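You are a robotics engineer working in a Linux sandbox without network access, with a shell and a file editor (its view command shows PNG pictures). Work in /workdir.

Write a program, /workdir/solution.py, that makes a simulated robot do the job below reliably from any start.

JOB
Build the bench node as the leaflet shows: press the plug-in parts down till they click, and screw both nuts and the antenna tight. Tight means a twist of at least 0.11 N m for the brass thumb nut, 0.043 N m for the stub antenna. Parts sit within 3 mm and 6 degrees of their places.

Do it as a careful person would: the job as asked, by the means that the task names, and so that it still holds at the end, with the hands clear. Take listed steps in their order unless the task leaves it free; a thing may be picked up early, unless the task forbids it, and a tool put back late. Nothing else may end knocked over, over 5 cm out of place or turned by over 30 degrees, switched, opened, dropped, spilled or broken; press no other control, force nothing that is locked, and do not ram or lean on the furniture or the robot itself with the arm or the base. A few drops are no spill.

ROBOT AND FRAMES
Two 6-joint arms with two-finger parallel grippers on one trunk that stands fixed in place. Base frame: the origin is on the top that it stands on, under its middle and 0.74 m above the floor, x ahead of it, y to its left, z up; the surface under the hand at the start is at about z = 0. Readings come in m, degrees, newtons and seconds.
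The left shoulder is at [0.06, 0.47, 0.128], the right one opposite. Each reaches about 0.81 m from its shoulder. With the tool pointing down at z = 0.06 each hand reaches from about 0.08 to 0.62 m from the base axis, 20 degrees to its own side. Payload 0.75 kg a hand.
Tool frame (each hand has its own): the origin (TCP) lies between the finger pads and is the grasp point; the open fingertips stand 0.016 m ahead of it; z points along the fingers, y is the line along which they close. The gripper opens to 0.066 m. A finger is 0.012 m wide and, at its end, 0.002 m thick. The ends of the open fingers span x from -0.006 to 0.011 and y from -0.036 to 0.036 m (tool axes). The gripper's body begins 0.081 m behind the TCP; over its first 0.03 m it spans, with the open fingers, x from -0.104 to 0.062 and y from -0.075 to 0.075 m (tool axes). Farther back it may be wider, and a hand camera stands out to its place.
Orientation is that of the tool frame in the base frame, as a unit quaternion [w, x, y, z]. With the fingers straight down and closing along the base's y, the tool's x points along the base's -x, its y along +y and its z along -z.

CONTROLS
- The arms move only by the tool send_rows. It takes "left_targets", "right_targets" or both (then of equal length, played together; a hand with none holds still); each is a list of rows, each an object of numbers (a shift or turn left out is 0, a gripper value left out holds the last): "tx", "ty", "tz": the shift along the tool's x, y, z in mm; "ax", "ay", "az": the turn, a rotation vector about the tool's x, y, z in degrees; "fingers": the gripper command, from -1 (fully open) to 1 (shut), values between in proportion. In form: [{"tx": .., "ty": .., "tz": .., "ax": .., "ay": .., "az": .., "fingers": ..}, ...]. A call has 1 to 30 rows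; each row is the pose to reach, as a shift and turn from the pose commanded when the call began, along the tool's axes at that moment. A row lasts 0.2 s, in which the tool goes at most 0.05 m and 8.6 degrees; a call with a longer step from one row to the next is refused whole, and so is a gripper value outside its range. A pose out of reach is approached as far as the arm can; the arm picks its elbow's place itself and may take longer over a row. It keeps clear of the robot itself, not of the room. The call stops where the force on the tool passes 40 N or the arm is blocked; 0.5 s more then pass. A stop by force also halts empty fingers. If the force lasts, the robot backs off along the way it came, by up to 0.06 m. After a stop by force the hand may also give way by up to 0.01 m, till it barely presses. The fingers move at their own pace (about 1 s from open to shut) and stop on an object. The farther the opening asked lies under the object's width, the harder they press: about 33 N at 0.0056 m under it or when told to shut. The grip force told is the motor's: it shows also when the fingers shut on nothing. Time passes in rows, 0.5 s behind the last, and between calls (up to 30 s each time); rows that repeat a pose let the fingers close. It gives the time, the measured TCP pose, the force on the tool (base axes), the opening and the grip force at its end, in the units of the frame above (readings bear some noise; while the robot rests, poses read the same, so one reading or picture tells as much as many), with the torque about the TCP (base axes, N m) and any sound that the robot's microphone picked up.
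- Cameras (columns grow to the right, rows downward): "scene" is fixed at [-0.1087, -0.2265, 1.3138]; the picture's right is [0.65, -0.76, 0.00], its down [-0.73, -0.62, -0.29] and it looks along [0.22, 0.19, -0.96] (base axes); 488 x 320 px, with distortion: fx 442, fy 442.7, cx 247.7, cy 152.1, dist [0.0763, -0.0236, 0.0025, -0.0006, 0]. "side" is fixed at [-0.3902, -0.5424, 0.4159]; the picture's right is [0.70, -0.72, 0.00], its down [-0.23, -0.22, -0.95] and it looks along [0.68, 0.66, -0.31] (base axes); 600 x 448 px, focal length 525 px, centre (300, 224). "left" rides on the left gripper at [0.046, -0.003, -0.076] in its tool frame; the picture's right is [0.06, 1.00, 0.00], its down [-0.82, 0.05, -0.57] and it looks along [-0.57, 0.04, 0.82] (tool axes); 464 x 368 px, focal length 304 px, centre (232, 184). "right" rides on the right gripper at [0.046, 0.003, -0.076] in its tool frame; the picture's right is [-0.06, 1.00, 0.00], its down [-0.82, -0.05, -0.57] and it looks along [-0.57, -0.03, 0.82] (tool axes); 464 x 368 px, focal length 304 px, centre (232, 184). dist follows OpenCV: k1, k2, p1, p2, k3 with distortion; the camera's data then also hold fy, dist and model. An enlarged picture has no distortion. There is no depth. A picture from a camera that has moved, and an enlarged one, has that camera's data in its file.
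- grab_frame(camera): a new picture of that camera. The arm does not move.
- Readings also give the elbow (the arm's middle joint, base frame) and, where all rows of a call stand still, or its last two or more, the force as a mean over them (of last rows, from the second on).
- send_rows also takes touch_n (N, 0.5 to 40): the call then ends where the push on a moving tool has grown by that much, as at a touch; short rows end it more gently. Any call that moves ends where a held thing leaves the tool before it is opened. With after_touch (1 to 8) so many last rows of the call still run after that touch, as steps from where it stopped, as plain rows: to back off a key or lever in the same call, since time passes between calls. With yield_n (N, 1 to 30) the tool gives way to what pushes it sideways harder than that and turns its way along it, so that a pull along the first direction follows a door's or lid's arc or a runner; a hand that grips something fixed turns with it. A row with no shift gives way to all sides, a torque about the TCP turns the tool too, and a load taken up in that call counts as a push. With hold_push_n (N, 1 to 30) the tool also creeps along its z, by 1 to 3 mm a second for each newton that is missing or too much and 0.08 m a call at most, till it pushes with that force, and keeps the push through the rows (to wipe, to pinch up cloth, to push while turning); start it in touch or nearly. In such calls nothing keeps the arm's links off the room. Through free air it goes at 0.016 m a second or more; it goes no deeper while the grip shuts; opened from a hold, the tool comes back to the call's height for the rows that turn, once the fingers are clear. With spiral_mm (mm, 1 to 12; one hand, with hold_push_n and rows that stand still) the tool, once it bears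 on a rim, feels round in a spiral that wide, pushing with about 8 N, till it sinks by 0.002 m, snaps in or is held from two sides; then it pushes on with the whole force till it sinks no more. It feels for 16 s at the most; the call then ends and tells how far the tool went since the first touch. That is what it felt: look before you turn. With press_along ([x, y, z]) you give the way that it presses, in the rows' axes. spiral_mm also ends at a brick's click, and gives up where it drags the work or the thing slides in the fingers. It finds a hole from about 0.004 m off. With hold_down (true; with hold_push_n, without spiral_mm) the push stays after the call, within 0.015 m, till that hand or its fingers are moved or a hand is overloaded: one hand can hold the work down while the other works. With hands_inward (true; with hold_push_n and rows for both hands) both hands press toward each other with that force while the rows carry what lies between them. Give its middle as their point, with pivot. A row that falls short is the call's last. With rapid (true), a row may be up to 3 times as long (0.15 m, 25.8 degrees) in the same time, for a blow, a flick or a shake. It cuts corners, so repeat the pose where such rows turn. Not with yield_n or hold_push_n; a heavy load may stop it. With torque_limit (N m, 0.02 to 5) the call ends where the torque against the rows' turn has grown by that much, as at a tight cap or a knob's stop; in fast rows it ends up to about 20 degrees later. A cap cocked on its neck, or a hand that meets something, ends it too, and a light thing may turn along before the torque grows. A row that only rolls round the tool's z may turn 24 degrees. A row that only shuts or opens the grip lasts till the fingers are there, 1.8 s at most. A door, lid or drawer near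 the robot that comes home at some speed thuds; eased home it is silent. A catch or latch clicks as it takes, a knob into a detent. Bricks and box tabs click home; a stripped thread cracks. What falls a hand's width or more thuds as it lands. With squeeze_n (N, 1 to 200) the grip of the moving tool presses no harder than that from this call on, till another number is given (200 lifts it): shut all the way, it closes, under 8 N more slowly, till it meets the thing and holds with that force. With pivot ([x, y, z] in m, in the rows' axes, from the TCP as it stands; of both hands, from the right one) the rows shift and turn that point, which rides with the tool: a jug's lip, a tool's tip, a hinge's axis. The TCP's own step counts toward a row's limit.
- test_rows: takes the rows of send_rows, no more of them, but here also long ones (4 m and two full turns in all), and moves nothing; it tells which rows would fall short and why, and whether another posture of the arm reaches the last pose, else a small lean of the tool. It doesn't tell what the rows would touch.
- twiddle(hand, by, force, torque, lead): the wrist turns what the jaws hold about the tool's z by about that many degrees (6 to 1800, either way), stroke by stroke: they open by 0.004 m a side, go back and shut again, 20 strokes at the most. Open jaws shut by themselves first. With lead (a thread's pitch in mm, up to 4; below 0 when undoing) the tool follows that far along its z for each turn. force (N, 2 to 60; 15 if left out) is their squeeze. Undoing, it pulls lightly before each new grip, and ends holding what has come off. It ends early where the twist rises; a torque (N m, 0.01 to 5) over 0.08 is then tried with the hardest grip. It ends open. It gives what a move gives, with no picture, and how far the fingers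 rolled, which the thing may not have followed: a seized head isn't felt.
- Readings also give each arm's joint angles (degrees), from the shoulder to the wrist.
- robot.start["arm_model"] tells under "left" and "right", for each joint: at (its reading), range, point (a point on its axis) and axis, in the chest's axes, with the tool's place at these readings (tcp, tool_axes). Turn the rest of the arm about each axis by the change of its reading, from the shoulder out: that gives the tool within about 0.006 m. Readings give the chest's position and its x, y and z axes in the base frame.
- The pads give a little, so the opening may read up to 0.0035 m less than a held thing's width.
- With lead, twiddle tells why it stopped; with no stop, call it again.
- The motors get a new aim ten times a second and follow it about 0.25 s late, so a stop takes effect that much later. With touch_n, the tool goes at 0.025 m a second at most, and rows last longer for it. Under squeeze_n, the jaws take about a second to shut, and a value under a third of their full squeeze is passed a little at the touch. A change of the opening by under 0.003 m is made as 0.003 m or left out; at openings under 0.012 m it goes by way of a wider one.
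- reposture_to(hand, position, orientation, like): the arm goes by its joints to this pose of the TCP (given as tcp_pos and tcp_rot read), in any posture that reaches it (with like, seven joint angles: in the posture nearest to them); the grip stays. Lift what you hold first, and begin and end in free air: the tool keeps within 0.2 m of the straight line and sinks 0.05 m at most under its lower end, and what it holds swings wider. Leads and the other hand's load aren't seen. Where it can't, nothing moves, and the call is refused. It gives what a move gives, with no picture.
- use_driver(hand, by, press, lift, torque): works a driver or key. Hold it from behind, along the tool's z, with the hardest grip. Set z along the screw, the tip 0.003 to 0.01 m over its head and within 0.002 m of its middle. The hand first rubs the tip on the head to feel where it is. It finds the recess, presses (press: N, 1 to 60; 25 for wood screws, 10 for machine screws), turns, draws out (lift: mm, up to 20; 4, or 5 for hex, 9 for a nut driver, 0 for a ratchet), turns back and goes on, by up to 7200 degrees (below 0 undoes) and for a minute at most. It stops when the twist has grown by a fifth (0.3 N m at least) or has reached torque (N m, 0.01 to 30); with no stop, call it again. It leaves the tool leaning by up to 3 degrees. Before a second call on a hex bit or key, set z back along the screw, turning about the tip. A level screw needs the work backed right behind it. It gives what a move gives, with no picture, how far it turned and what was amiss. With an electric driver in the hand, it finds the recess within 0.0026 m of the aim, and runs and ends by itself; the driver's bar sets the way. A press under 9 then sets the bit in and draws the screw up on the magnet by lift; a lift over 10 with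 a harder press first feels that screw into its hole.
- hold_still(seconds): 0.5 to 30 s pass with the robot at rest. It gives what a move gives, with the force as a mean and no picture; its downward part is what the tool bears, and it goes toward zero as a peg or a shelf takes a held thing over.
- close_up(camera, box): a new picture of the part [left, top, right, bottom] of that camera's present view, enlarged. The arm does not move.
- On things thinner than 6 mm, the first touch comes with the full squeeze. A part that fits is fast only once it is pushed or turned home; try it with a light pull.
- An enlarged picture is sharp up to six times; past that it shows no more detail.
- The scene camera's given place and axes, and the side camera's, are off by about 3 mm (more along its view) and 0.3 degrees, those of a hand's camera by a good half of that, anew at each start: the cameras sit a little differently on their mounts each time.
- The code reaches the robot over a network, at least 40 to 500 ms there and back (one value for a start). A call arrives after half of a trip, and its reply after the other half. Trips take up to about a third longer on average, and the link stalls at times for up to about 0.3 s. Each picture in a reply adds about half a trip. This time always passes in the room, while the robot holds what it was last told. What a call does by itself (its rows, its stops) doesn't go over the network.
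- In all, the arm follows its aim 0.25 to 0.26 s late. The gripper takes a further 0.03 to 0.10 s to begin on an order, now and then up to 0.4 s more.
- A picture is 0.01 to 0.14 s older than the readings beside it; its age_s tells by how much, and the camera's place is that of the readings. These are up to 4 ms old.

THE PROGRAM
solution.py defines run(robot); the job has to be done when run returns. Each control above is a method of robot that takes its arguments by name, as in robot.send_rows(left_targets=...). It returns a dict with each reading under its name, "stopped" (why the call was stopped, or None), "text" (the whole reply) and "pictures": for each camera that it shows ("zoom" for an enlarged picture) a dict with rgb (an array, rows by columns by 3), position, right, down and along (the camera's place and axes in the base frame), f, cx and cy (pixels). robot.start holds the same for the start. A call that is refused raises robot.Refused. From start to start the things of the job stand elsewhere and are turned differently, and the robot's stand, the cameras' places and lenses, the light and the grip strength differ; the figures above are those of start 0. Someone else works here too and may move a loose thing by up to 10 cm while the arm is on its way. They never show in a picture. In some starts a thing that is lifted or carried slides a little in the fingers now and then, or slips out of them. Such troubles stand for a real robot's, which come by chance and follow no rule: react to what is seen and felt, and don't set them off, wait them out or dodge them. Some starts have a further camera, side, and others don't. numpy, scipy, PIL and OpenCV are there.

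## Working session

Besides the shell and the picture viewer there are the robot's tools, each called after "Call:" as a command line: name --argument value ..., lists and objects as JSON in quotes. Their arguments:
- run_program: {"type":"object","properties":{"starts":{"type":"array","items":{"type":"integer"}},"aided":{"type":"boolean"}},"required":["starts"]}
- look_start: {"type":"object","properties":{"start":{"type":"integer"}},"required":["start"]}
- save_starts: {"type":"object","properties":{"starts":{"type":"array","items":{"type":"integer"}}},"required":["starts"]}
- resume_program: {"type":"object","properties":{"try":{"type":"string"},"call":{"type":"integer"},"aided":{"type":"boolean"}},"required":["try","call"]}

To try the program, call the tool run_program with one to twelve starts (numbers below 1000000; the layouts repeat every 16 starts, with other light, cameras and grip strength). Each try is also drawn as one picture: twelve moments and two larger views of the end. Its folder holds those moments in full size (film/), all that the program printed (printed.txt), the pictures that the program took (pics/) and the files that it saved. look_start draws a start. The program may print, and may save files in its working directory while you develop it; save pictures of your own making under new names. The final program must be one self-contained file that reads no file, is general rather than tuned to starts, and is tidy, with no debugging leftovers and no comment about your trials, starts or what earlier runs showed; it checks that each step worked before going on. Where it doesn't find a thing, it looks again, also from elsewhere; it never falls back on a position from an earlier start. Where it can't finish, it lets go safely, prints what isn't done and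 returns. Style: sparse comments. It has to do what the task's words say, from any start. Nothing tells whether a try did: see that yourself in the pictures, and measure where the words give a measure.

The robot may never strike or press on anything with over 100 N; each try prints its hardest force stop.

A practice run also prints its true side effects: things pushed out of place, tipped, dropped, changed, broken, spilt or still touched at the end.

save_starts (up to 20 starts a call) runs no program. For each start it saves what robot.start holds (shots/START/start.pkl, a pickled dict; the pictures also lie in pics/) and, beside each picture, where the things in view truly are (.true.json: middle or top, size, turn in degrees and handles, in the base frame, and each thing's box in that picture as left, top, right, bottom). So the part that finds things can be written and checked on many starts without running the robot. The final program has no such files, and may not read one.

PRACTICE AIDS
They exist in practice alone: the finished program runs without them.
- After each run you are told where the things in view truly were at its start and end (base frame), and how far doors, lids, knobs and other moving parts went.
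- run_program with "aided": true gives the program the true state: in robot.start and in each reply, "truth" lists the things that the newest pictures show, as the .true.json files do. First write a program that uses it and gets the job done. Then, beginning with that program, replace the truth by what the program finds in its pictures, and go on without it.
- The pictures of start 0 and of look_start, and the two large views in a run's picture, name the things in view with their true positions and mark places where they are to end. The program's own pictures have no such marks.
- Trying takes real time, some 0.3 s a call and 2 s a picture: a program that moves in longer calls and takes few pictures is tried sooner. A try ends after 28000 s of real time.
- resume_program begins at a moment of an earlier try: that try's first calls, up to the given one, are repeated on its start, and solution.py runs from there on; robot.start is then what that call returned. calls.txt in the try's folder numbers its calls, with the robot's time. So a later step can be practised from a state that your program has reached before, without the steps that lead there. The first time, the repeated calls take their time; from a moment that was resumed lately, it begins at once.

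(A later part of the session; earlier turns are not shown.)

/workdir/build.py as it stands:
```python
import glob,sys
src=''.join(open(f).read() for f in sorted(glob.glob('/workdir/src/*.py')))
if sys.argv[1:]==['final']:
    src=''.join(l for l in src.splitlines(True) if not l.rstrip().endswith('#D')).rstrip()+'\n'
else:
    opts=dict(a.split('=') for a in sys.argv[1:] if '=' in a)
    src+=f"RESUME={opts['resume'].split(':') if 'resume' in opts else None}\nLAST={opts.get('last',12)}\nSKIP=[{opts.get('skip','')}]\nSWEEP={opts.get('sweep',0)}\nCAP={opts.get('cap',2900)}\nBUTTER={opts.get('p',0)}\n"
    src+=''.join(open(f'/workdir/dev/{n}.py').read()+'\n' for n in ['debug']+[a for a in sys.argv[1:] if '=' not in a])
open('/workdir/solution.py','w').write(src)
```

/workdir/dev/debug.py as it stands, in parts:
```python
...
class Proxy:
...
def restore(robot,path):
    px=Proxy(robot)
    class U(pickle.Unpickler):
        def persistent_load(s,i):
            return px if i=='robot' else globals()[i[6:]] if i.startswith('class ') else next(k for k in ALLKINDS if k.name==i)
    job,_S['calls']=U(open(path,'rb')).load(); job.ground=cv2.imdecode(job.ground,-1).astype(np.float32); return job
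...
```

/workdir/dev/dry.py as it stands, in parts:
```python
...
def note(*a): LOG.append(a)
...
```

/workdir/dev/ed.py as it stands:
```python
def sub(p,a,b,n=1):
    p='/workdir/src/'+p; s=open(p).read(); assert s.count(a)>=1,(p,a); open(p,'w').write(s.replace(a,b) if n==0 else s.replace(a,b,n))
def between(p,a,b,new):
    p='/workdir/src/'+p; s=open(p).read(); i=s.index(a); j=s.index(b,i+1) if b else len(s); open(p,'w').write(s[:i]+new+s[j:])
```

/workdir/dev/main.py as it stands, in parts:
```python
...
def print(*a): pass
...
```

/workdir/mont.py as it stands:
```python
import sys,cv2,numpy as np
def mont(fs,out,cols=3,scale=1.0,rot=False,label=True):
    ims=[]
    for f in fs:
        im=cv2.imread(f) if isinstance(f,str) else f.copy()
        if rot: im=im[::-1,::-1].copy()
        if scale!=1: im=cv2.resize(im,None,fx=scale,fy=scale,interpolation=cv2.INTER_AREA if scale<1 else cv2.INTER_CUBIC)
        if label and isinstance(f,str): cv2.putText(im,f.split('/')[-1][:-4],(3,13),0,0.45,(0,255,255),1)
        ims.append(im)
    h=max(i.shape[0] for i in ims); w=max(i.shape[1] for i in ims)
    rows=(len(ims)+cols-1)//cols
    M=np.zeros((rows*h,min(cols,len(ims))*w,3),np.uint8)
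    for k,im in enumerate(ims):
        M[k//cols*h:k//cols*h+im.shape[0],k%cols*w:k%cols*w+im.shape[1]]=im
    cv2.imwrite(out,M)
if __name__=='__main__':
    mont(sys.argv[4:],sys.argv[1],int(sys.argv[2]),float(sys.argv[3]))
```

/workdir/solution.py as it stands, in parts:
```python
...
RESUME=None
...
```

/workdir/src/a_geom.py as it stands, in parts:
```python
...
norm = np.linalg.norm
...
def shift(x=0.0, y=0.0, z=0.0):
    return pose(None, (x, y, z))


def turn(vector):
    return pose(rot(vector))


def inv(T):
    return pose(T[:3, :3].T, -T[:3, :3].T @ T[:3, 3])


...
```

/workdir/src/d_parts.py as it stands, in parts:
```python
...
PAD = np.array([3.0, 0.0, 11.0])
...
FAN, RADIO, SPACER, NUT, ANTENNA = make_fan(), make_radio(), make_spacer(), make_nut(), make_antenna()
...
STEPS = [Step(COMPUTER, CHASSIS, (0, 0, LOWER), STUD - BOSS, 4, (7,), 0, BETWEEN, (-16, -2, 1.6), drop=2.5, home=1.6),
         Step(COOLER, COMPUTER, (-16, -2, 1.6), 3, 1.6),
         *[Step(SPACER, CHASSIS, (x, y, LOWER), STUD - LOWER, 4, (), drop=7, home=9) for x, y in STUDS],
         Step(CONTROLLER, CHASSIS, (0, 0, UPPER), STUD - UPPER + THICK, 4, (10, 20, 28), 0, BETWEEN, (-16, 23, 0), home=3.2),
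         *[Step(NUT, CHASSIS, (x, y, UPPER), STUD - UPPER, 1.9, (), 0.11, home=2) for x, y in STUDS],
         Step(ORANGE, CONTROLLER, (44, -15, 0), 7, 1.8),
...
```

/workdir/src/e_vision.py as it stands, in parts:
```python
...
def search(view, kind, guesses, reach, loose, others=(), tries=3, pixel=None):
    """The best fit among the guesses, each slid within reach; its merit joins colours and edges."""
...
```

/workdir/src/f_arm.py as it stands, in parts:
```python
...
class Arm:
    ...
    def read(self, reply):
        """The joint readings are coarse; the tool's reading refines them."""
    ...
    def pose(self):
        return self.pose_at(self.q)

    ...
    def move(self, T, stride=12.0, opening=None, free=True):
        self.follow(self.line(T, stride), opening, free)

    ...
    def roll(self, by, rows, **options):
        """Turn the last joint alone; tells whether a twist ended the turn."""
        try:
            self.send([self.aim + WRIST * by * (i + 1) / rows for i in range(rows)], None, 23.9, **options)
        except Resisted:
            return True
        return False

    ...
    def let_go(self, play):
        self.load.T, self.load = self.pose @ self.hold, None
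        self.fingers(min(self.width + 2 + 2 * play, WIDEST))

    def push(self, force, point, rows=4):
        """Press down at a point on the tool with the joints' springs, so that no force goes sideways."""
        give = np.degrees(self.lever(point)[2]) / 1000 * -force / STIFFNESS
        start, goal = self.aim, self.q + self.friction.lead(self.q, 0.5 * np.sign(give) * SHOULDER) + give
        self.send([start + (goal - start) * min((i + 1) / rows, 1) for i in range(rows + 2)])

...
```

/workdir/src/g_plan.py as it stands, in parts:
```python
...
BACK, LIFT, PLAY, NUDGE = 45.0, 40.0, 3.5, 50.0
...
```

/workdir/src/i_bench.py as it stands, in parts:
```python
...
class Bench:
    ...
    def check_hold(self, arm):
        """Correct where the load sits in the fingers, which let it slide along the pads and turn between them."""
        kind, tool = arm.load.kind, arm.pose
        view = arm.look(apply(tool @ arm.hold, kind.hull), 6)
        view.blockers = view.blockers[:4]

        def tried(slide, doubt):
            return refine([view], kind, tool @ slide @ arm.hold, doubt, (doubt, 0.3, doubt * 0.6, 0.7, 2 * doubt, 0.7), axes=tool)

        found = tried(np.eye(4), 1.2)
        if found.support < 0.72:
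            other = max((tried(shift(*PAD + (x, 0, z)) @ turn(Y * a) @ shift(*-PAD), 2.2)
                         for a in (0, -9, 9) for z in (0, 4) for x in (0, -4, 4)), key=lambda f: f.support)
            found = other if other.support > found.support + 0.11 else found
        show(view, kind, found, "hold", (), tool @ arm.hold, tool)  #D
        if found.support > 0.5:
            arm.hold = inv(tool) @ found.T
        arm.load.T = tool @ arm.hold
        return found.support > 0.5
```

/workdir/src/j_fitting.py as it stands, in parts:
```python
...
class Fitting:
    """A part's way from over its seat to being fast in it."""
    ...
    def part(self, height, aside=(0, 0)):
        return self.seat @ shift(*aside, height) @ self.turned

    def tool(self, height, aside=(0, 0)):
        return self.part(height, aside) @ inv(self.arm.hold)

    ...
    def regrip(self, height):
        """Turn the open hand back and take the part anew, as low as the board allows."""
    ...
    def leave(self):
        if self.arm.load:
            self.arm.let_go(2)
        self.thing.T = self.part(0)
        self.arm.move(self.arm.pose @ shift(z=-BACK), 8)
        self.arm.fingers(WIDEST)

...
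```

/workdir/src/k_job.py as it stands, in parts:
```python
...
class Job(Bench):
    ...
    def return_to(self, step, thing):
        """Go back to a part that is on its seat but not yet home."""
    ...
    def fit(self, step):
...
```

```bash
cd /workdir; D=runs/030_start57/dbg; python3 mont.py /tmp/m.jpg 3 1.0 $D/131* $D/132* $D/134* $D/136* $D/139* $D/141* $D/142* $D/145* $D/150*;  sed -n '/^\[718 /,/===== four-pole/p' runs/030_start57/log.txt | grep -v "   poise" | cut -c1-150 | head -40
```

```text
[718 1322s c99] TROUBLE the three-pole plug found no way into its seat
[721 1326s c99] #166 hold three-pole plug sup 0.84 len 73 d [-0.82 -0.02  0.05] [ 0.04 -5.01 -0.11]
[723 1332s c100] #167 hold three-pole plug sup 0.86 len 73 d [-0.01 -0.03  0.08] [-0.01  0.22 -0.03]
[725 1336s c100] put [ 1.23  1.93 -1.74] [ 0.6 -0.4  4.9]
[726 1338s c100] put [ 1.31  2.1  -1.62] [-0.6 -0.4 10. ]
[730 1343s c100] #168 check three-pole plug sup 0.78 len 67 d [ 2.18  4.58 -0.22] [-0.03  0.03  0.17]
[732 1345s c100] #169 inspect three-pole plug sup 0.89 len 125 d [-0.07 -0.17  1.3 ] [-0.4   0.41 -0.25]
[734 1350s c101] #170 inspect node sup 0.83 len 2265 d [-0.87  0.67  0.2 ] [-0.21  0.6   0.21]
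[734 1350s c101] plan three-pole plug right final True cost 0.00 0.00 lean 0.61 w 16.60
[736 1354s c101] #171 check three-pole plug sup 0.92 len 109 d [-0.12  0.38  0.91] [-0.04 -0.78 -0.  ]
[738 1356s c102] #172 check three-pole plug sup 0.92 len 120 d [ 0.12 -0.08  0.12] [0.36 0.2  0.32]
[742 1363s c102] pick miss [-0.43 -0.73 -0.35] force [-0.7 -1.5  1.9]
[743 1364s c102] gripped three-pole plug 15.90 16.60 26.70 force [-0.81 -1.77  1.77] moved [-0.95 -0.26 -0.18]
[745 1367s c102] #173 hold three-pole plug sup 0.87 len 123 d [-0.39  0.03  1.27] [-0.54  0.55  0.46]
[748 1375s c102] #174 hold three-pole plug sup 0.90 len 123 d [ 0.13 -0.07 -0.09] [ 0.39  0.15 -0.35]
[749 1375s c102] #175 check node sup 0.87 len 1095 d [ 0.57 -1.14 -0.51] [ 0.13 -0.26 -0.27]
[752 1380s c102] #176 hold three-pole plug sup 0.87 len 123 d [-0.08  0.02  0.22] [0.22 0.15 0.14]
[753 1380s c103] #177 check node sup 0.83 len 908 d [ 0.1   0.58 -0.02] [ 0.23 -0.07  0.14]
[754 1382s c103] hover [0. 0.] [-0.7  -0.14  2.78] [ 0.35  0.05 -0.18] [0.4 0.2 1.2]
[755 1384s c103] dip [ 0.46  0.04 -0.5 ] [-0.1 -1.3  4.1]
[756 1386s c103] dip [ 0.39  0.02 -1.01] [-0.6 -2.1  5.4]
[757 1388s c103] dip [ 0.34  0.03 -1.05] [-2.2 -2.6  6. ]
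[758 1388s c103] #178 hold three-pole plug sup 0.91 len 123 d [ 0.14 -0.05 -0.35] [-0.06 -0.16  0.03]
[759 1388s c103] #179 check node sup 0.83 len 867 d [-0.03 -0.18 -0.07] [ 0.04 -0.    0.  ]
[759 1388s c103] dipped [ 0.25  0.09 -0.61] [-2.2 -2.6  6. ]
[760 1390s c103] lowered [0.2  0.21 5.84] [-0.6  0.3  9. ]
[761 1392s c103] push 8 [0.19 0.17 5.54] [ 1.27  2.1  10.36]
[762 1394s c103] push 14 [0.38 0.43 4.27] [ 2.52  4.81 11.89]
[764 1398s c103] push 20 [0.43 0.47 3.92] [ 2.06  5.1  14.59]
[765 1399s c103]   reply send_rows heard: snap
[765 1399s c103] push 26 [0.6  0.5  0.28] [ 4.27  9.66 21.12]
[770 1407s c103] checkpoint 8 call 770 rss 519 277
[770 1407s c103] ===== four-pole plug
```

View /tmp/m.jpg

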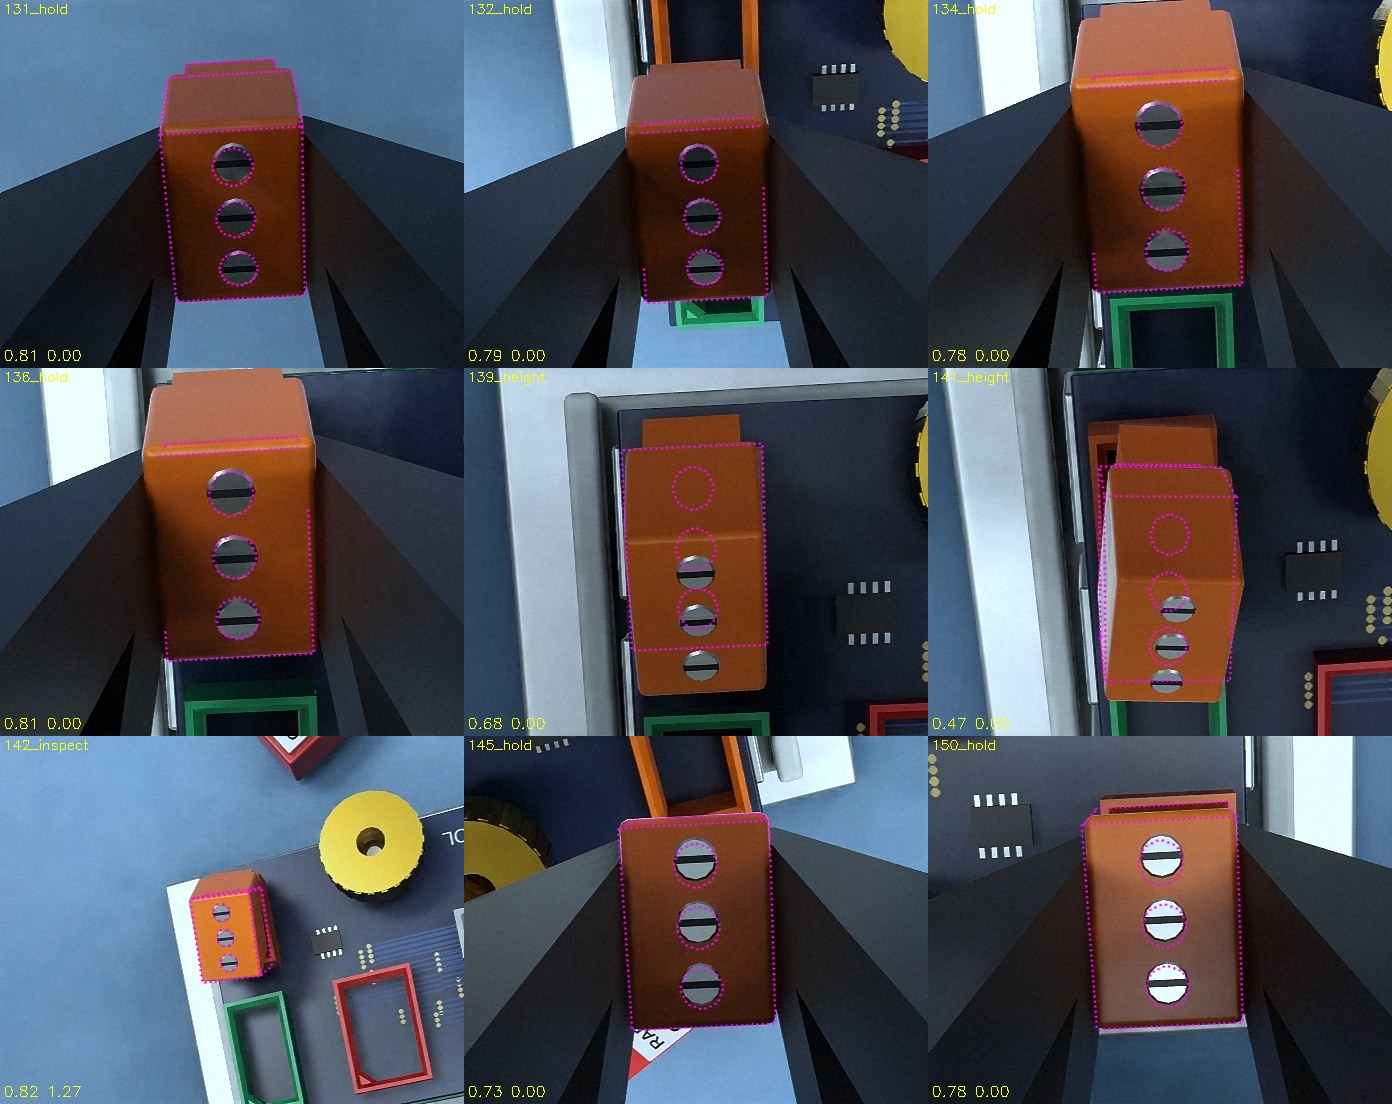

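```bash
cd /workdir; python3 - <<'E'
import glob,re,numpy as np
out=[]
for f in sorted(glob.glob('runs/02[679]_*/log.txt')+glob.glob('runs/030_*/log.txt')):
    prev=None
    for l in open(f):
        if 'gripped' in l: prev=None
        m=re.search(r'#(\d+) hold (.*) sup ([\d.]+) len (\d+) d \[(.*)\] \[(.*)\]',l)
        if m:
            d=np.array(m[5].split(),float); r=np.array(m[6].split(),float)
            if np.linalg.norm(d)>2.5 or np.linalg.norm(r)>6:
                print(f[5:16],'#'+m[1],m[2],m[3],m[4],'prev',prev,d,r)
            prev=(m[3],m[4])
E
```

```text
026_start17 #171 radio 0.89 131 prev None [-2.06 -0.14  1.2 ] [ -0.7  -18.07  -0.28]
026_start27 #128 nut 0.89 73 prev ('0.87', '77') [ 1.09 -0.06  2.39] [ 0.08  1.   -0.07]
026_start27 #198 fan 0.88 157 prev ('0.88', '157') [ 1.01 -0.    2.8 ] [ 0.22  1.55 -0.12]
026_start29 #151 four-pole plug 0.86 168 prev ('0.89', '171') [ 0.06 -0.06  5.02] [ 0.31  0.8  -0.31]
026_start29 #176 fan 0.89 179 prev ('0.96', '177') [ 0.16 -0.02  2.95] [-0.45 -0.62 -0.07]
027_start32 #172 fan 0.89 184 prev ('0.93', '183') [0.24 0.05 2.98] [-0.44  2.84 -0.1 ]
027_start36 #143 four-pole plug 0.74 189 prev ('0.90', '197') [-1.42  0.01  2.33] [-0.04  0.24 -0.47]
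027_start42 #32 cooler 0.74 404 prev ('0.79', '418') [-0.62 -0.02  2.46] [-0.33 -5.11 -0.01]
027_start42 #151 four-pole plug 0.61 94 prev ('0.71', '96') [0.32 0.06 4.6 ] [ 0.05 -4.14 -0.91]
027_start42 #175 fan 0.85 166 prev ('0.87', '165') [1.11 0.03 2.96] [ 0.32  0.23 -0.07]
029_start32 #251 antenna 0.88 82 prev ('0.86', '88') [-0.63  0.13  5.48] [-0.96  0.92  0.02]
029_start33 #172 four-pole plug 0.69 83 prev ('0.63', '94') [ 2.82 -0.17  6.51] [ 0.19 21.08 -0.48]
029_start33 #192 radio 0.81 125 prev None [ 0.4  -0.02  0.85] [ 0.93 10.02 -0.97]
029_start37 #134 nut 0.95 69 prev ('0.93', '73') [-1.44  0.03  2.12] [0.14 1.02 0.  ]
029_start37 #187 four-pole plug 0.85 86 prev ('0.85', '128') [ 1.23 -0.05  4.6 ] [-0.08  8.92 -0.02]
029_start37 #192 four-pole plug 0.66 94 prev ('0.80', '94') [0.04 0.05 2.88] [ 0.07  1.07 -0.11]
029_start39 #162 three-pole plug 0.79 72 prev ('0.76', '79') [-1.25  0.05  3.3 ] [  0.21 -12.55  -0.36]
029_start39 #194 four-pole plug 0.80 92 prev None [-1.09 -0.04  2.43] [-0.17 -0.8   0.08]
029_start42 #70 spacer 0.34 66 prev None [3.13 0.11 5.42] [ 0.27  9.94 -0.02]
029_start42 #71 spacer 0.49 63 prev ('0.34', '66') [1.67 0.71 5.83] [-1.09  0.56 -0.13]
029_start43 #135 nut 0.85 74 prev ('0.90', '75') [-0.93 -0.03  3.89] [-0.09  0.52  0.15]
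030_start49 #165 radio 0.91 133 prev None [-1.98 -0.08  1.15] [ -0.9  -28.49  -0.14]
030_start53 #160 radio 0.85 142 prev ('0.88', '142') [-0.19  0.05  2.57] [ 0.17  1.19 -0.16]
030_start56 #132 three-pole plug 0.81 137 prev ('0.90', '139') [-1.47 -0.01  3.07] [ 0.   -5.89 -0.28]
030_start56 #136 three-pole plug 0.85 156 prev None [-1.5  -0.06  2.11] [ 0.28 -1.86 -0.52]
030_start56 #182 fan 0.86 183 prev ('0.89', '181') [ 0.15 -0.    2.8 ] [ 0.34 -0.43 -0.41]
030_start56 #192 antenna 0.84 87 prev None [-2.13  0.08  1.6 ] [ 1.78 -2.52  0.09]
030_start57 #132 three-pole plug 0.79 53 prev ('0.81', '82') [-6.63  0.01  6.53] [ 1.000e-02 -1.788e+01  2.000e-02]
030_start58 #83 nut 0.95 78 prev None [-3.1  -0.28  0.6 ] [-0.05 -0.28  0.11]
```

```bash
cd /workdir; python3 mont.py /tmp/m.jpg 4 0.8 runs/029_start33/dbg/17[12]* runs/029_start37/dbg/18[67]* runs/029_start39/dbg/16[12]*  runs/029_start42/dbg/0{69,70,71}* runs/030_start49/dbg/16[45]* runs/029_start32/dbg/251*; for p in "178 349s" "690 1326s" "785 1512s"; do grep -B7 "^\[$p.*TROUBLE" runs/030_start49/log.txt | cut -c1-150; echo; done
```

```text
[169 336s c47] plan spacer left final True cost 0.25 1.31 lean 22.29 w 12
[171 339s c47] #38 check spacer sup 0.98 len 58 d [ 0.45 -0.55 -0.12] [0.45 0.18 0.58]
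[173 341s c47] #39 check spacer sup 0.98 len 49 d [ 0.03 -0.1  -0.8 ] [-0.    0.   -0.24]
[174 343s c47]    poise 0 [ 0.54 -0.03] 4.24 0.39
[175 345s c47] pick miss [ 0.87 -1.63  0.78] force [-1.4  1.7  0.6]
[176 346s c47] gripped spacer 10.90 12 27.10 force [-0.73  0.38  1.46] moved [ 0.94 -1.77  1.02]
[178 349s c47] #40 hold spacer sup 0.92 len 52 d [ 0.18 -0.03 -0.2 ] [-0.12 -0.45 -0.09]
[178 349s c47] TROUBLE the spacer sits badly in the fingers

[682 1313s c91] #163 check radio sup 0.98 len 140 d [ 0.35 -0.92  1.03] [ 0.04 -0.1  -0.36]
[684 1315s c91] #164 check radio sup 0.98 len 126 d [0.3  0.04 0.63] [ 0.03  0.03 -0.03]
[685 1317s c91]    poise 0 [2.44 0.9 ] 3.85 1.68
[686 1319s c91]    poise 1 [ 0.3  -0.15] 4.01 0.26
[687 1322s c91] pick miss [ 0.6  -0.01  0.44] force [-0.3  0.2  1.1]
[688 1323s c91] gripped radio 15.00 16 26.70 force [-0.19 -0.08  1.33] moved [0.76 0.07 0.5 ]
[690 1326s c91] #165 hold radio sup 0.91 len 133 d [-1.98 -0.08  1.15] [ -0.9  -28.49  -0.14]
[690 1326s c91] TROUBLE the radio can't be put down there

[778 1500s c98] #188 check fan sup 0.98 len 193 d [ 0.21 -0.12  0.06] [ 0.41 -0.35  0.05]
[779 1502s c98]    poise 0 [0.81 1.37] 3.97 0.67
[780 1504s c98]    poise 1 [ 0.07 -2.14] 3.68 0.38
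[781 1506s c98]    poise 2 [-0.46 -0.64] 2.67 0.55
[782 1508s c98] pick miss [-0.05  0.62  0.8 ] force [-1.5 -2.5  1.5]
[783 1510s c98] gripped fan 35.20 36 26.90 force [-1.28 -1.31  1.88] moved [-0.51  0.36  0.91]
[785 1512s c98] #189 hold fan sup 0.85 len 184 d [ 0.13 -0.05  0.22] [-0.52  0.88 -0.38]
[785 1512s c98] TROUBLE the fan sits badly in the fingers
```

View /tmp/m.jpg

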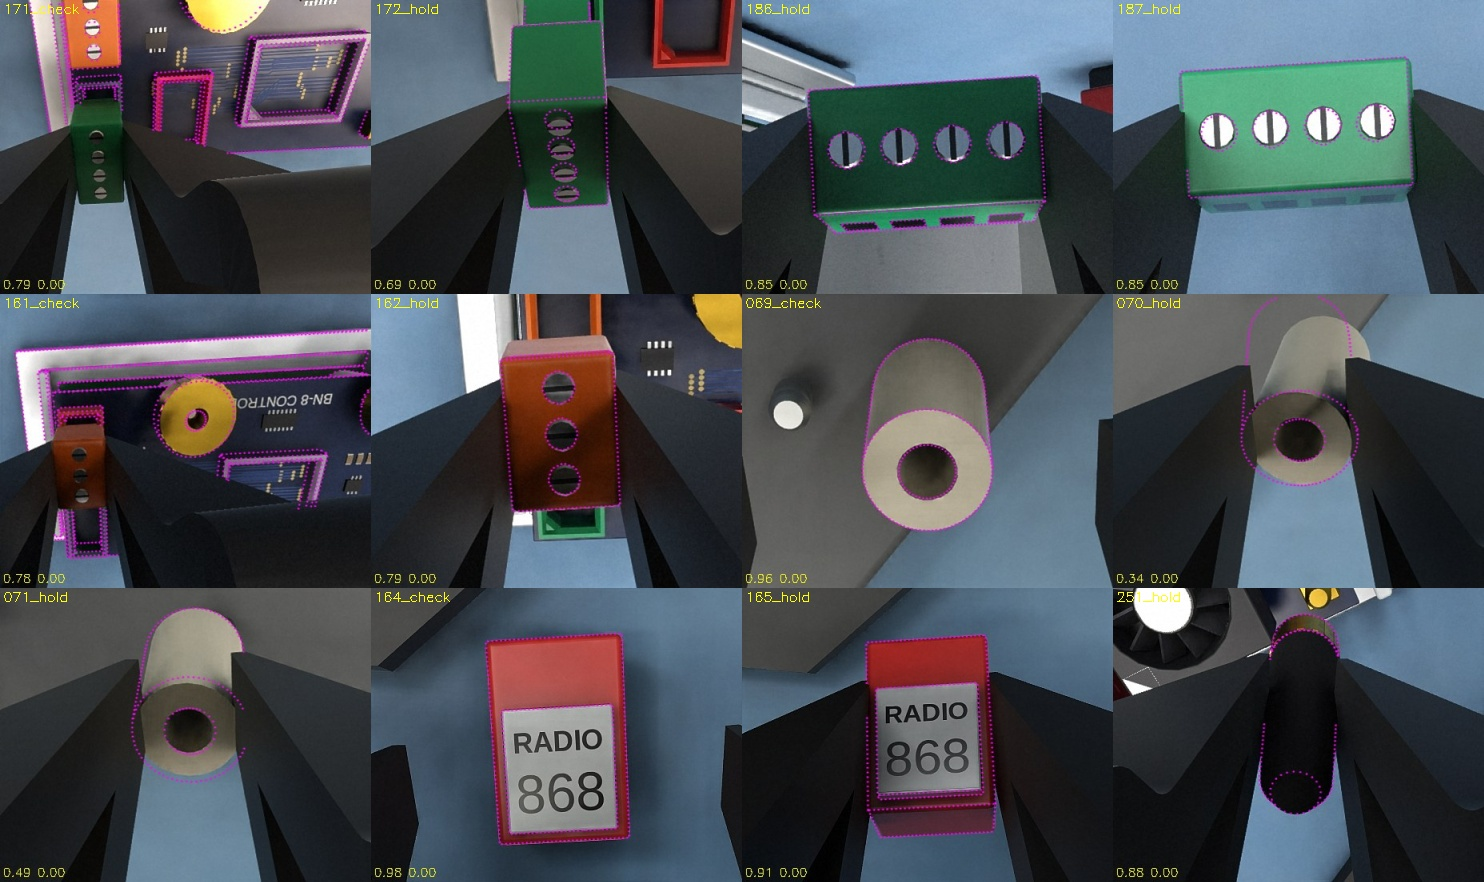

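```bash
cd /workdir; cat > /tmp/e.py <<'E'
exec(open('/workdir/dev/ed.py').read())
sub('i_bench.py','''            other = max((tried(shift(*PAD + (x, 0, z)) @ turn(Y * a) @ shift(*-PAD), 2.2)
                         for a in (0, -9, 9) for z in (0, 4) for x in (0, -4, 4)), key=lambda f: f.support)
            found = other if other.support > found.support + 0.11 else found
''','''            slid = (tried(shift(*PAD + (x, 0, z)) @ turn(Y * a) @ shift(*-PAD), 2.2)
                    for a in (0, -9, 9) for z in (0, 4) for x in (0, -4, 4))
            better = [f for f in slid if f.support > found.support + 0.11 and f.support * f.length > found.support * found.length]
            found = max(better, key=lambda f: f.support ** 2 * f.length, default=found)
''')
E
python3 /tmp/e.py; sed -n '/^\[17[0-9] .*===== cooler/,/^\[235 /p' runs/030_start51/log.txt | cut -c1-150 | head -5;  awk '/===== cooler/{f=1} f&&n++<32' runs/030_start51/log.txt | cut -c1-150; grep -B12 "^\[682 1541s.*TROUBLE" runs/030_start59/log.txt | cut -c1-150
```

```text
[184 368s c63] ===== cooler
[186 372s c64] #40 inspect cooler sup 0.85 len 344 d [ 2.05 -2.16 -0.64] [   0.04    0.11 -179.75]
[186 372s c65] plan cooler left final False cost 0.03 1.45 lean 7.16 w 28
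[190 388s c66] #41 check cooler sup 0.01 len 397 d [-5.41  7.43 -0.12] [-0.    0.01 -0.66]
[190 388s c66] #42 check cooler sup 0.01 len 382 d [-0.89 -2.32 -0.93] [ 0.32  0.08 -0.05]
[190 388s c66] TROUBLE the cooler is not where it was
[192 392s c69] #43 inspect cooler sup 0.07 len 214 d [ 16.62 -11.02   2.99] [ 40.88 -87.93  63.42]
[194 400s c72] #44 inspect cooler sup 0.01 len 428 d [12.58 21.98  0.92] [  0.15  -0.43 118.77]
[195 406s c72] sweep left 82.00 88.00
[200 409s c72] sweep left 6.00 6.00
[204 409s c79] sighted cooler 1.25 [468.04  45.97   7.83]
[206 420s c79] #45 inspect cooler sup 0.73 len 225 d [ 49.78 -35.56   0.26] [-24.15 -86.86  -1.  ]
[206 420s c81] plan cooler left final False cost 1.39 3.23 lean 37.33 w 28
[210 440s c81] #46 check cooler sup 0.60 len 361 d [-1.98 -1.19 -1.96] [ 0.23 -0.43  0.42]
[210 440s c81] #47 check cooler sup 0.61 len 367 d [ 1.38 -0.39 -0.02] [0.5  1.78 0.  ]
[210 440s c81] TROUBLE the cooler is not where it was
[212 443s c82] #48 inspect cooler sup 0.83 len 354 d [-1.8  -1.14 -0.38] [ 123.34  -32.97 -126.11]
[212 443s c83] plan cooler left final False cost 0.30 1.55 lean 15.89 w 28
[214 447s c84] #49 check cooler sup 0.88 len 316 d [-0.27 -0.12  0.3 ] [-0.24  0.58  0.16]
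[216 449s c84] #50 check cooler sup 0.87 len 346 d [-0.23 -0.01  0.01] [-0.16  0.51  0.05]
[217 452s c84]    poise 0 [0.5  0.32] 4.69 0.49
[220 457s c84] pick miss [-1.23  0.29  0.83] force [-1.5  0.8  0.9]
[221 459s c84] gripped cooler 27.00 28 29.00 force [-1.95  1.68  2.08] moved [-1.27  0.44  0.96]
[223 461s c84] #51 hold cooler sup 0.83 len 370 d [ 0.31  0.06 -0.03] [-0.01 -0.82 -0.21]
[226 473s c84] #52 hold cooler sup 0.86 len 355 d [ 0.   0.  -0.1] [-0.51 -1.07 -0.08]
[228 478s c84] put [ 3.36 -1.46 -1.81] [-1.1  2.2  1.1]
[229 479s c84] put [ 3.16 -1.95  0.2 ] [-1.5  2.1  2.2]
[230 481s c84] put [ 3.2  -1.2   0.09] [-1.9  1.9  2.1]
[234 486s c85] #53 check cooler sup 0.95 len 326 d [ 0.38 -0.83 -0.5 ] [-0.28  0.53 -0.29]
[234 486s c85] plan cooler right final True cost 0.00 0.08 lean 0.60 w 20
[237 496s c85] #54 check cooler sup 0.93 len 247 d [ 0.08 -0.62 -0.24] [ 0.21 -1.11  0.05]
[239 499s c85] #55 check cooler sup 0.95 len 246 d [-0.18  0.51 -0.02] [ 0.16 -0.22  0.14]
[667 1507s c89] #154 inspect four-pole plug sup 0.87 len 206 d [-0.65  1.75  0.78] [-0.01 -0.06  0.09]
[667 1507s c90] plan four-pole plug right final False cost 0.83 3.79 lean 30.07 w 21.60
[669 1514s c90] #155 check four-pole plug sup 0.79 len 189 d [ 0.97  1.13 -0.  ] [0.06 0.11 0.07]
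[671 1517s c91] #156 check four-pole plug sup 0.87 len 186 d [-0.3  -0.49 -1.57] [-2.6   0.08 -0.04]
[672 1520s c91]    poise 0 [-0.51  0.86] 5.00 0.72
[673 1522s c91]    poise 1 [-1.2   0.54] 4.65 0.33
[674 1524s c91]    poise 2 [-1.19  0.47] 4.82 0.40
[675 1526s c91]    poise 3 [-1.08  0.56] 4.88 0.49
[676 1528s c91]    poise 4 [-0.66  0.53] 5.32 0.93
[677 1530s c91]    poise 5 [-1.38  0.33] 4.53 0.97
[678 1532s c91]    poise 6 [-1.09  0.11] 4.42 0.91
[682 1541s c91] pick miss [-2.87 -1.1  -3.7 ] force [ 4.8 -1.9 24.4]
[682 1541s c91] TROUBLE the fingers can't get level with the four-pole plug
```

```bash
cd /workdir; cat > dev/verify.py <<'E'
_last={}
_keep=Proxy.keep
def keep(s,r):
    if r.get('truth'): _last['t']=r['truth']
    _keep(s,{k:v for k,v in r.items() if k!='truth'})
Proxy.keep=keep
def yaws(arm):
    arm.robot.grab_frame(camera='scene'); a=list(_last['t']); arm.robot.grab_frame(camera=arm.side); a+=_last['t']
    return sorted({(t['name'][:11],round(t['centre'][0]*1000),round(t['centre'][2]*1000,1),t.get('yaw')) for t in a if any(k in t['name'] for k in('brass thumb','antenna','chassis'))})
def test_finish(s):
    arm,step,thing=s.arm,s.step,s.thing
    arm.hold=inv(arm.pose@shift(z=BACK))@s.part(0)
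    arm.move(s.tool(4),6,thing.kind.grips[0].width+7); s.regrip(0)
    note('VERIFY',thing.kind.name,'before',yaws(arm))
    for share in (1.0,1.2,1.45,1.8):
        arm.push(12,s.foot); q=arm.q[5]; t0=arm.reply[arm.side+'_wrist_torque']
        r=arm.roll(40,16,torque_limit=step.twist*share); t1=arm.reply[arm.side+'_wrist_torque']
        note('VERIFY',share,'resisted',r,'rolled',arm.q[5]-q,t0,t1,yaws(arm))
        arm.push(0,s.foot); arm.let_go(3); s.regrip(0)
    s.leave()
def run(robot):
    try:
        job=restore(robot,f'/workdir/runs/{RESUME[0]}/state_{RESUME[1]}.pkl'); job.fit(STEPS[11]); Fitting.finish=test_finish
        for step,thing in zip([STEPS[5],STEPS[6],STEPS[11]],[t for t in job.things if t.kind in(NUT,ANTENNA)]):
            job.return_to(step,thing)
    except Exception: note('CRASH',traceback.format_exc())
E
grep "checkpoint 11" runs/030_start50/log.txt runs/030_start48/log.txt; python3 build.py verify resume=030_start50:11 cap=5000
```

```text
runs/030_start50/log.txt:[794 1452s c80] checkpoint 11 call 794 rss 517 278
runs/030_start48/log.txt:[744 1567s c107] checkpoint 11 call 744 rss 512 271
```

```bash
cd /workdir && ls runs | tail -20 && wc -l src/*.py && head -5 solution.py && cat dev/verify.py
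```

```text
029_start36
029_start37
029_start38
029_start39
029_start40
029_start42
029_start43
029_start44
030_start48
030_start49
030_start50
030_start51
030_start52
030_start53
030_start54
030_start55
030_start56
030_start57
030_start58
030_start59
    81 src/a_geom.py
    55 src/b_kin.py
   155 src/c_shape.py
   230 src/d_parts.py
   340 src/e_vision.py
   258 src/f_arm.py
   253 src/g_plan.py
    45 src/h_sight.py
   118 src/h_zfind.py
   227 src/i_bench.py
   229 src/j_fitting.py
   233 src/k_job.py
  2224 total
"""Builds the bench node. Lengths are in mm, angles in degrees, poses are 4 x 4 matrices."""
import functools
import itertools

import cv2
_last={}
_keep=Proxy.keep
def keep(s,r):
    if r.get('truth'): _last['t']=r['truth']
    _keep(s,{k:v for k,v in r.items() if k!='truth'})
Proxy.keep=keep
def yaws(arm):
    arm.robot.grab_frame(camera='scene'); a=list(_last['t']); arm.robot.grab_frame(camera=arm.side); a+=_last['t']
    return sorted({(t['name'][:11],round(t['centre'][0]*1000),round(t['centre'][2]*1000,1),t.get('yaw')) for t in a if any(k in t['name'] for k in('brass thumb','antenna','chassis'))})
def test_finish(s):
    arm,step,thing=s.arm,s.step,s.thing
    arm.hold=inv(arm.pose@shift(z=BACK))@s.part(0)
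    arm.move(s.tool(4),6,thing.kind.grips[0].width+7); s.regrip(0)
    note('VERIFY',thing.kind.name,'before',yaws(arm))
    for share in (1.0,1.2,1.45,1.8):
        arm.push(12,s.foot); q=arm.q[5]; t0=arm.reply[arm.side+'_wrist_torque']
        r=arm.roll(40,16,torque_limit=step.twist*share); t1=arm.reply[arm.side+'_wrist_torque']
        note('VERIFY',share,'resisted',r,'rolled',arm.q[5]-q,t0,t1,yaws(arm))
        arm.push(0,s.foot); arm.let_go(3); s.regrip(0)
    s.leave()
def run(robot):
    try:
        job=restore(robot,f'/workdir/runs/{RESUME[0]}/state_{RESUME[1]}.pkl'); job.fit(STEPS[11]); Fitting.finish=test_finish
        for step,thing in zip([STEPS[5],STEPS[6],STEPS[11]],[t for t in job.things if t.kind in(NUT,ANTENNA)]):
            job.return_to(step,thing)
    except Exception: note('CRASH',traceback.format_exc())
```

Call:
resume_program --try "030_start50" --call 794 --aided true

```text
start 50: the program ran to its end; ended at 1906 s after 283 calls; force stops 0; side effects: none; picture: runs/031_start50/film.png
truly, at the start (base frame, m): node chassis middle [0.254, -0.03, 0.021], turned -99.0 degrees; computer board middle [0.257, 0.151, 0.031], turned -85.0 degrees; controller board middle [0.44, 0.206, 0.008], turned 61.0 degrees; nylon spacer middle [0.471, -0.045, 0.01], turned 163.0 degrees; nylon spacer middle [0.245, -0.164, 0.01], turned 32.0 degrees; chip cooler middle [0.064, 0.083, 0.008], turned 137.0 degrees; brass thumb nut middle [0.123, -0.09, 0.008], turned 107.0 degrees; brass thumb nut middle [0.373, -0.2, 0.008], turned 78.0 degrees; four-pole plug middle [0.309, -0.225, 0.006], turned -33.0 degrees; three-pole plug middle [0.137, -0.037, 0.006], turned 127.0 degrees; radio module middle [0.258, -0.261, 0.01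], turned -112.0 degrees; clip-in fan middle [0.197, -0.153, 0.01], turned 166.0 degrees; stub antenna middle [0.379, -0.112, 0.033], turned 102.0 degrees; peg block middle [0.363, -0.036, 0.008], turned -78.0 degrees; board rest middle [0.335, 0.13, 0.011], turned -90.0 degrees; board rest middle [0.256, 0.157, 0.011], turned -85.0 degrees
truly, at the end (base frame, m): node chassis middle [0.244, -0.045, 0.021], turned -99.0 degrees; computer board middle [0.244, -0.045, 0.022], turned -99.0 degrees; controller board middle [0.244, -0.044, 0.032], turned -99.0 degrees; nylon spacer middle [0.23, 0.003, 0.025], turned 36.0 degrees; nylon spacer middle [0.22, -0.054, 0.025], turned 18.0 degrees; chip cooler middle [0.245, -0.028, 0.024], turned -99.0 degrees; brass thumb nut middle [0.22, -0.054, 0.044], turned 158.0 degrees; brass thumb nut middle [0.23, 0.003, 0.044], turned 76.0 degrees; four-pole plug middle [0.249, -0.09, 0.047], turned -100.0 degrees; three-pole plug middle [0.221, -0.085, 0.048], turned -101.0 degrees; radio module middle [0.253, -0.065, 0.046], turned -100.0 degrees; clip-in fan middle [0.251, -0.03, 0.046], turned -99.0 degrees; stub antenna middle [0.271, -0.003, 0.066], turned -123.0 degrees; peg block middle [0.363, -0.036, 0.008], turned -78.0 degrees; knurled nut middle [0.235, 0.446, 0.019], turned 90.0 degrees; board rest middle [0.335, 0.13, 0.011], turned -90.0 degrees
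```

```bash
cd /workdir && grep -E "VERIFY|CRASH|TROUBLE" runs/031_start50/log.txt | cut -c1-420
```

```text
[882 1638s c12] VERIFY nut before [('brass thumb', 222, 44.0, 159.0), ('brass thumb', 231, 44.0, 81.0), ('node chassi', 246, 21.0, -99.0), ('stub antenn', 272, 66.0, -114.0)]
[886 1641s c12] VERIFY 1.00 resisted True rolled 2.60 [-0.05, 0.05, -0.07] [0.12, 0.12, -0.15] [('brass thumb', 222, 44.0, 159.0), ('brass thumb', 231, 44.0, 81.0), ('node chassi', 246, 21.0, -99.0), ('stub antenn', 272, 66.0, -114.0)]
[895 1650s c13] VERIFY 1.20 resisted True rolled 3.30 [-0.18, -0.05, -0.13] [0.09, 0.04, -0.17] [('brass thumb', 222, 44.0, 159.0), ('brass thumb', 230, 44.0, 82.0), ('node chassi', 245, 21.0, -98.0), ('stub antenn', 271, 66.0, -114.0)]
[910 1670s c14] VERIFY 1.45 resisted True rolled 4.78 [0.1, 0.07, -0.08] [0.11, 0.06, -0.13] [('brass thumb', 222, 44.0, 159.0), ('brass thumb', 230, 44.0, 82.0), ('node chassi', 246, 21.0, -98.0), ('stub antenn', 271, 66.0, -114.0)]
[926 1693s c15] VERIFY 1.80 resisted True rolled 9.39 [0.1, 0.04, -0.12] [0.11, 0.21, -0.04] [('brass thumb', 222, 44.0, 159.0), ('brass thumb', 222, 44.0, 160.0), ('brass thumb', 230, 44.0, 77.0), ('node chassi', 245, 21.0, -98.0), ('stub antenn', 271, 66.0, -114.0)]
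[954 1742s c17] VERIFY nut before [('brass thumb', 221, 44.0, 159.0), ('brass thumb', 230, 44.0, 77.0), ('node chassi', 245, 21.0, -98.0), ('stub antenn', 271, 66.0, -114.0)]
[958 1747s c17] VERIFY 1.00 resisted True rolled 16.80 [0.13, 0.02, 0.02] [0.11, -0.09, -0.18] [('brass thumb', 221, 44.0, 159.0), ('brass thumb', 230, 44.0, 77.0), ('node chassi', 245, 21.0, -98.0), ('stub antenn', 271, 66.0, -114.0)]
[972 1766s c18] VERIFY 1.20 resisted True rolled 17.17 [-0.19, 0.09, 0.01] [0.16, -0.04, -0.14] [('brass thumb', 221, 44.0, 159.0), ('brass thumb', 229, 44.0, 77.0), ('node chassi', 245, 21.0, -98.0), ('stub antenn', 270, 66.0, -114.0)]
[981 1777s c19] VERIFY 1.45 resisted True rolled 17.09 [-0.11, 0.08, -0.02] [0.17, -0.06, -0.14] [('brass thumb', 221, 44.0, 160.0), ('brass thumb', 229, 44.0, 78.0), ('node chassi', 245, 21.0, -98.0), ('stub antenn', 270, 66.0, -114.0)]
[999 1803s c19] VERIFY 1.80 resisted True rolled 18.84 [-0.15, 0.1, 0.04] [0.15, -0.06, -0.13] [('brass thumb', 221, 44.0, 159.0), ('brass thumb', 229, 44.0, 77.0), ('node chassi', 244, 21.0, -98.0), ('stub antenn', 270, 66.0, -114.0)]
[1024 1838s c22] VERIFY antenna before [('brass thumb', 220, 44.0, 158.0), ('brass thumb', 229, 44.0, 77.0), ('node chassi', 244, 21.0, -99.0), ('stub antenn', 270, 66.0, -115.0)]
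[1028 1841s c22] VERIFY 1.00 resisted True rolled 1.09 [-0.02, 0.12, 0.0] [-0.04, 0.05, -0.07] [('brass thumb', 220, 44.0, 158.0), ('brass thumb', 229, 44.0, 77.0), ('node chassi', 244, 21.0, -99.0), ('stub antenn', 270, 66.0, -115.0)]
[1043 1861s c22] VERIFY 1.20 resisted True rolled 1.48 [-0.14, 0.03, 0.0] [-0.07, 0.04, -0.1] [('brass thumb', 220, 44.0, 158.0), ('brass thumb', 230, 44.0, 76.0), ('node chassi', 244, 21.0, -99.0), ('stub antenn', 271, 66.0, -117.0)]
[1052 1872s c23] VERIFY 1.45 resisted True rolled 17.98 [0.06, 0.08, 0.04] [-0.08, 0.03, -0.07] [('brass thumb', 220, 44.0, 158.0), ('brass thumb', 230, 44.0, 76.0), ('node chassi', 244, 21.0, -99.0), ('stub antenn', 271, 66.0, -124.0)]
[1061 1881s c24] VERIFY 1.80 resisted True rolled 1.50 [-0.06, -0.04, 0.04] [-0.02, 0.08, -0.09] [('brass thumb', 220, 44.0, 158.0), ('brass thumb', 230, 44.0, 76.0), ('node chassi', 244, 21.0, -99.0), ('stub antenn', 271, 66.0, -123.0)]
```

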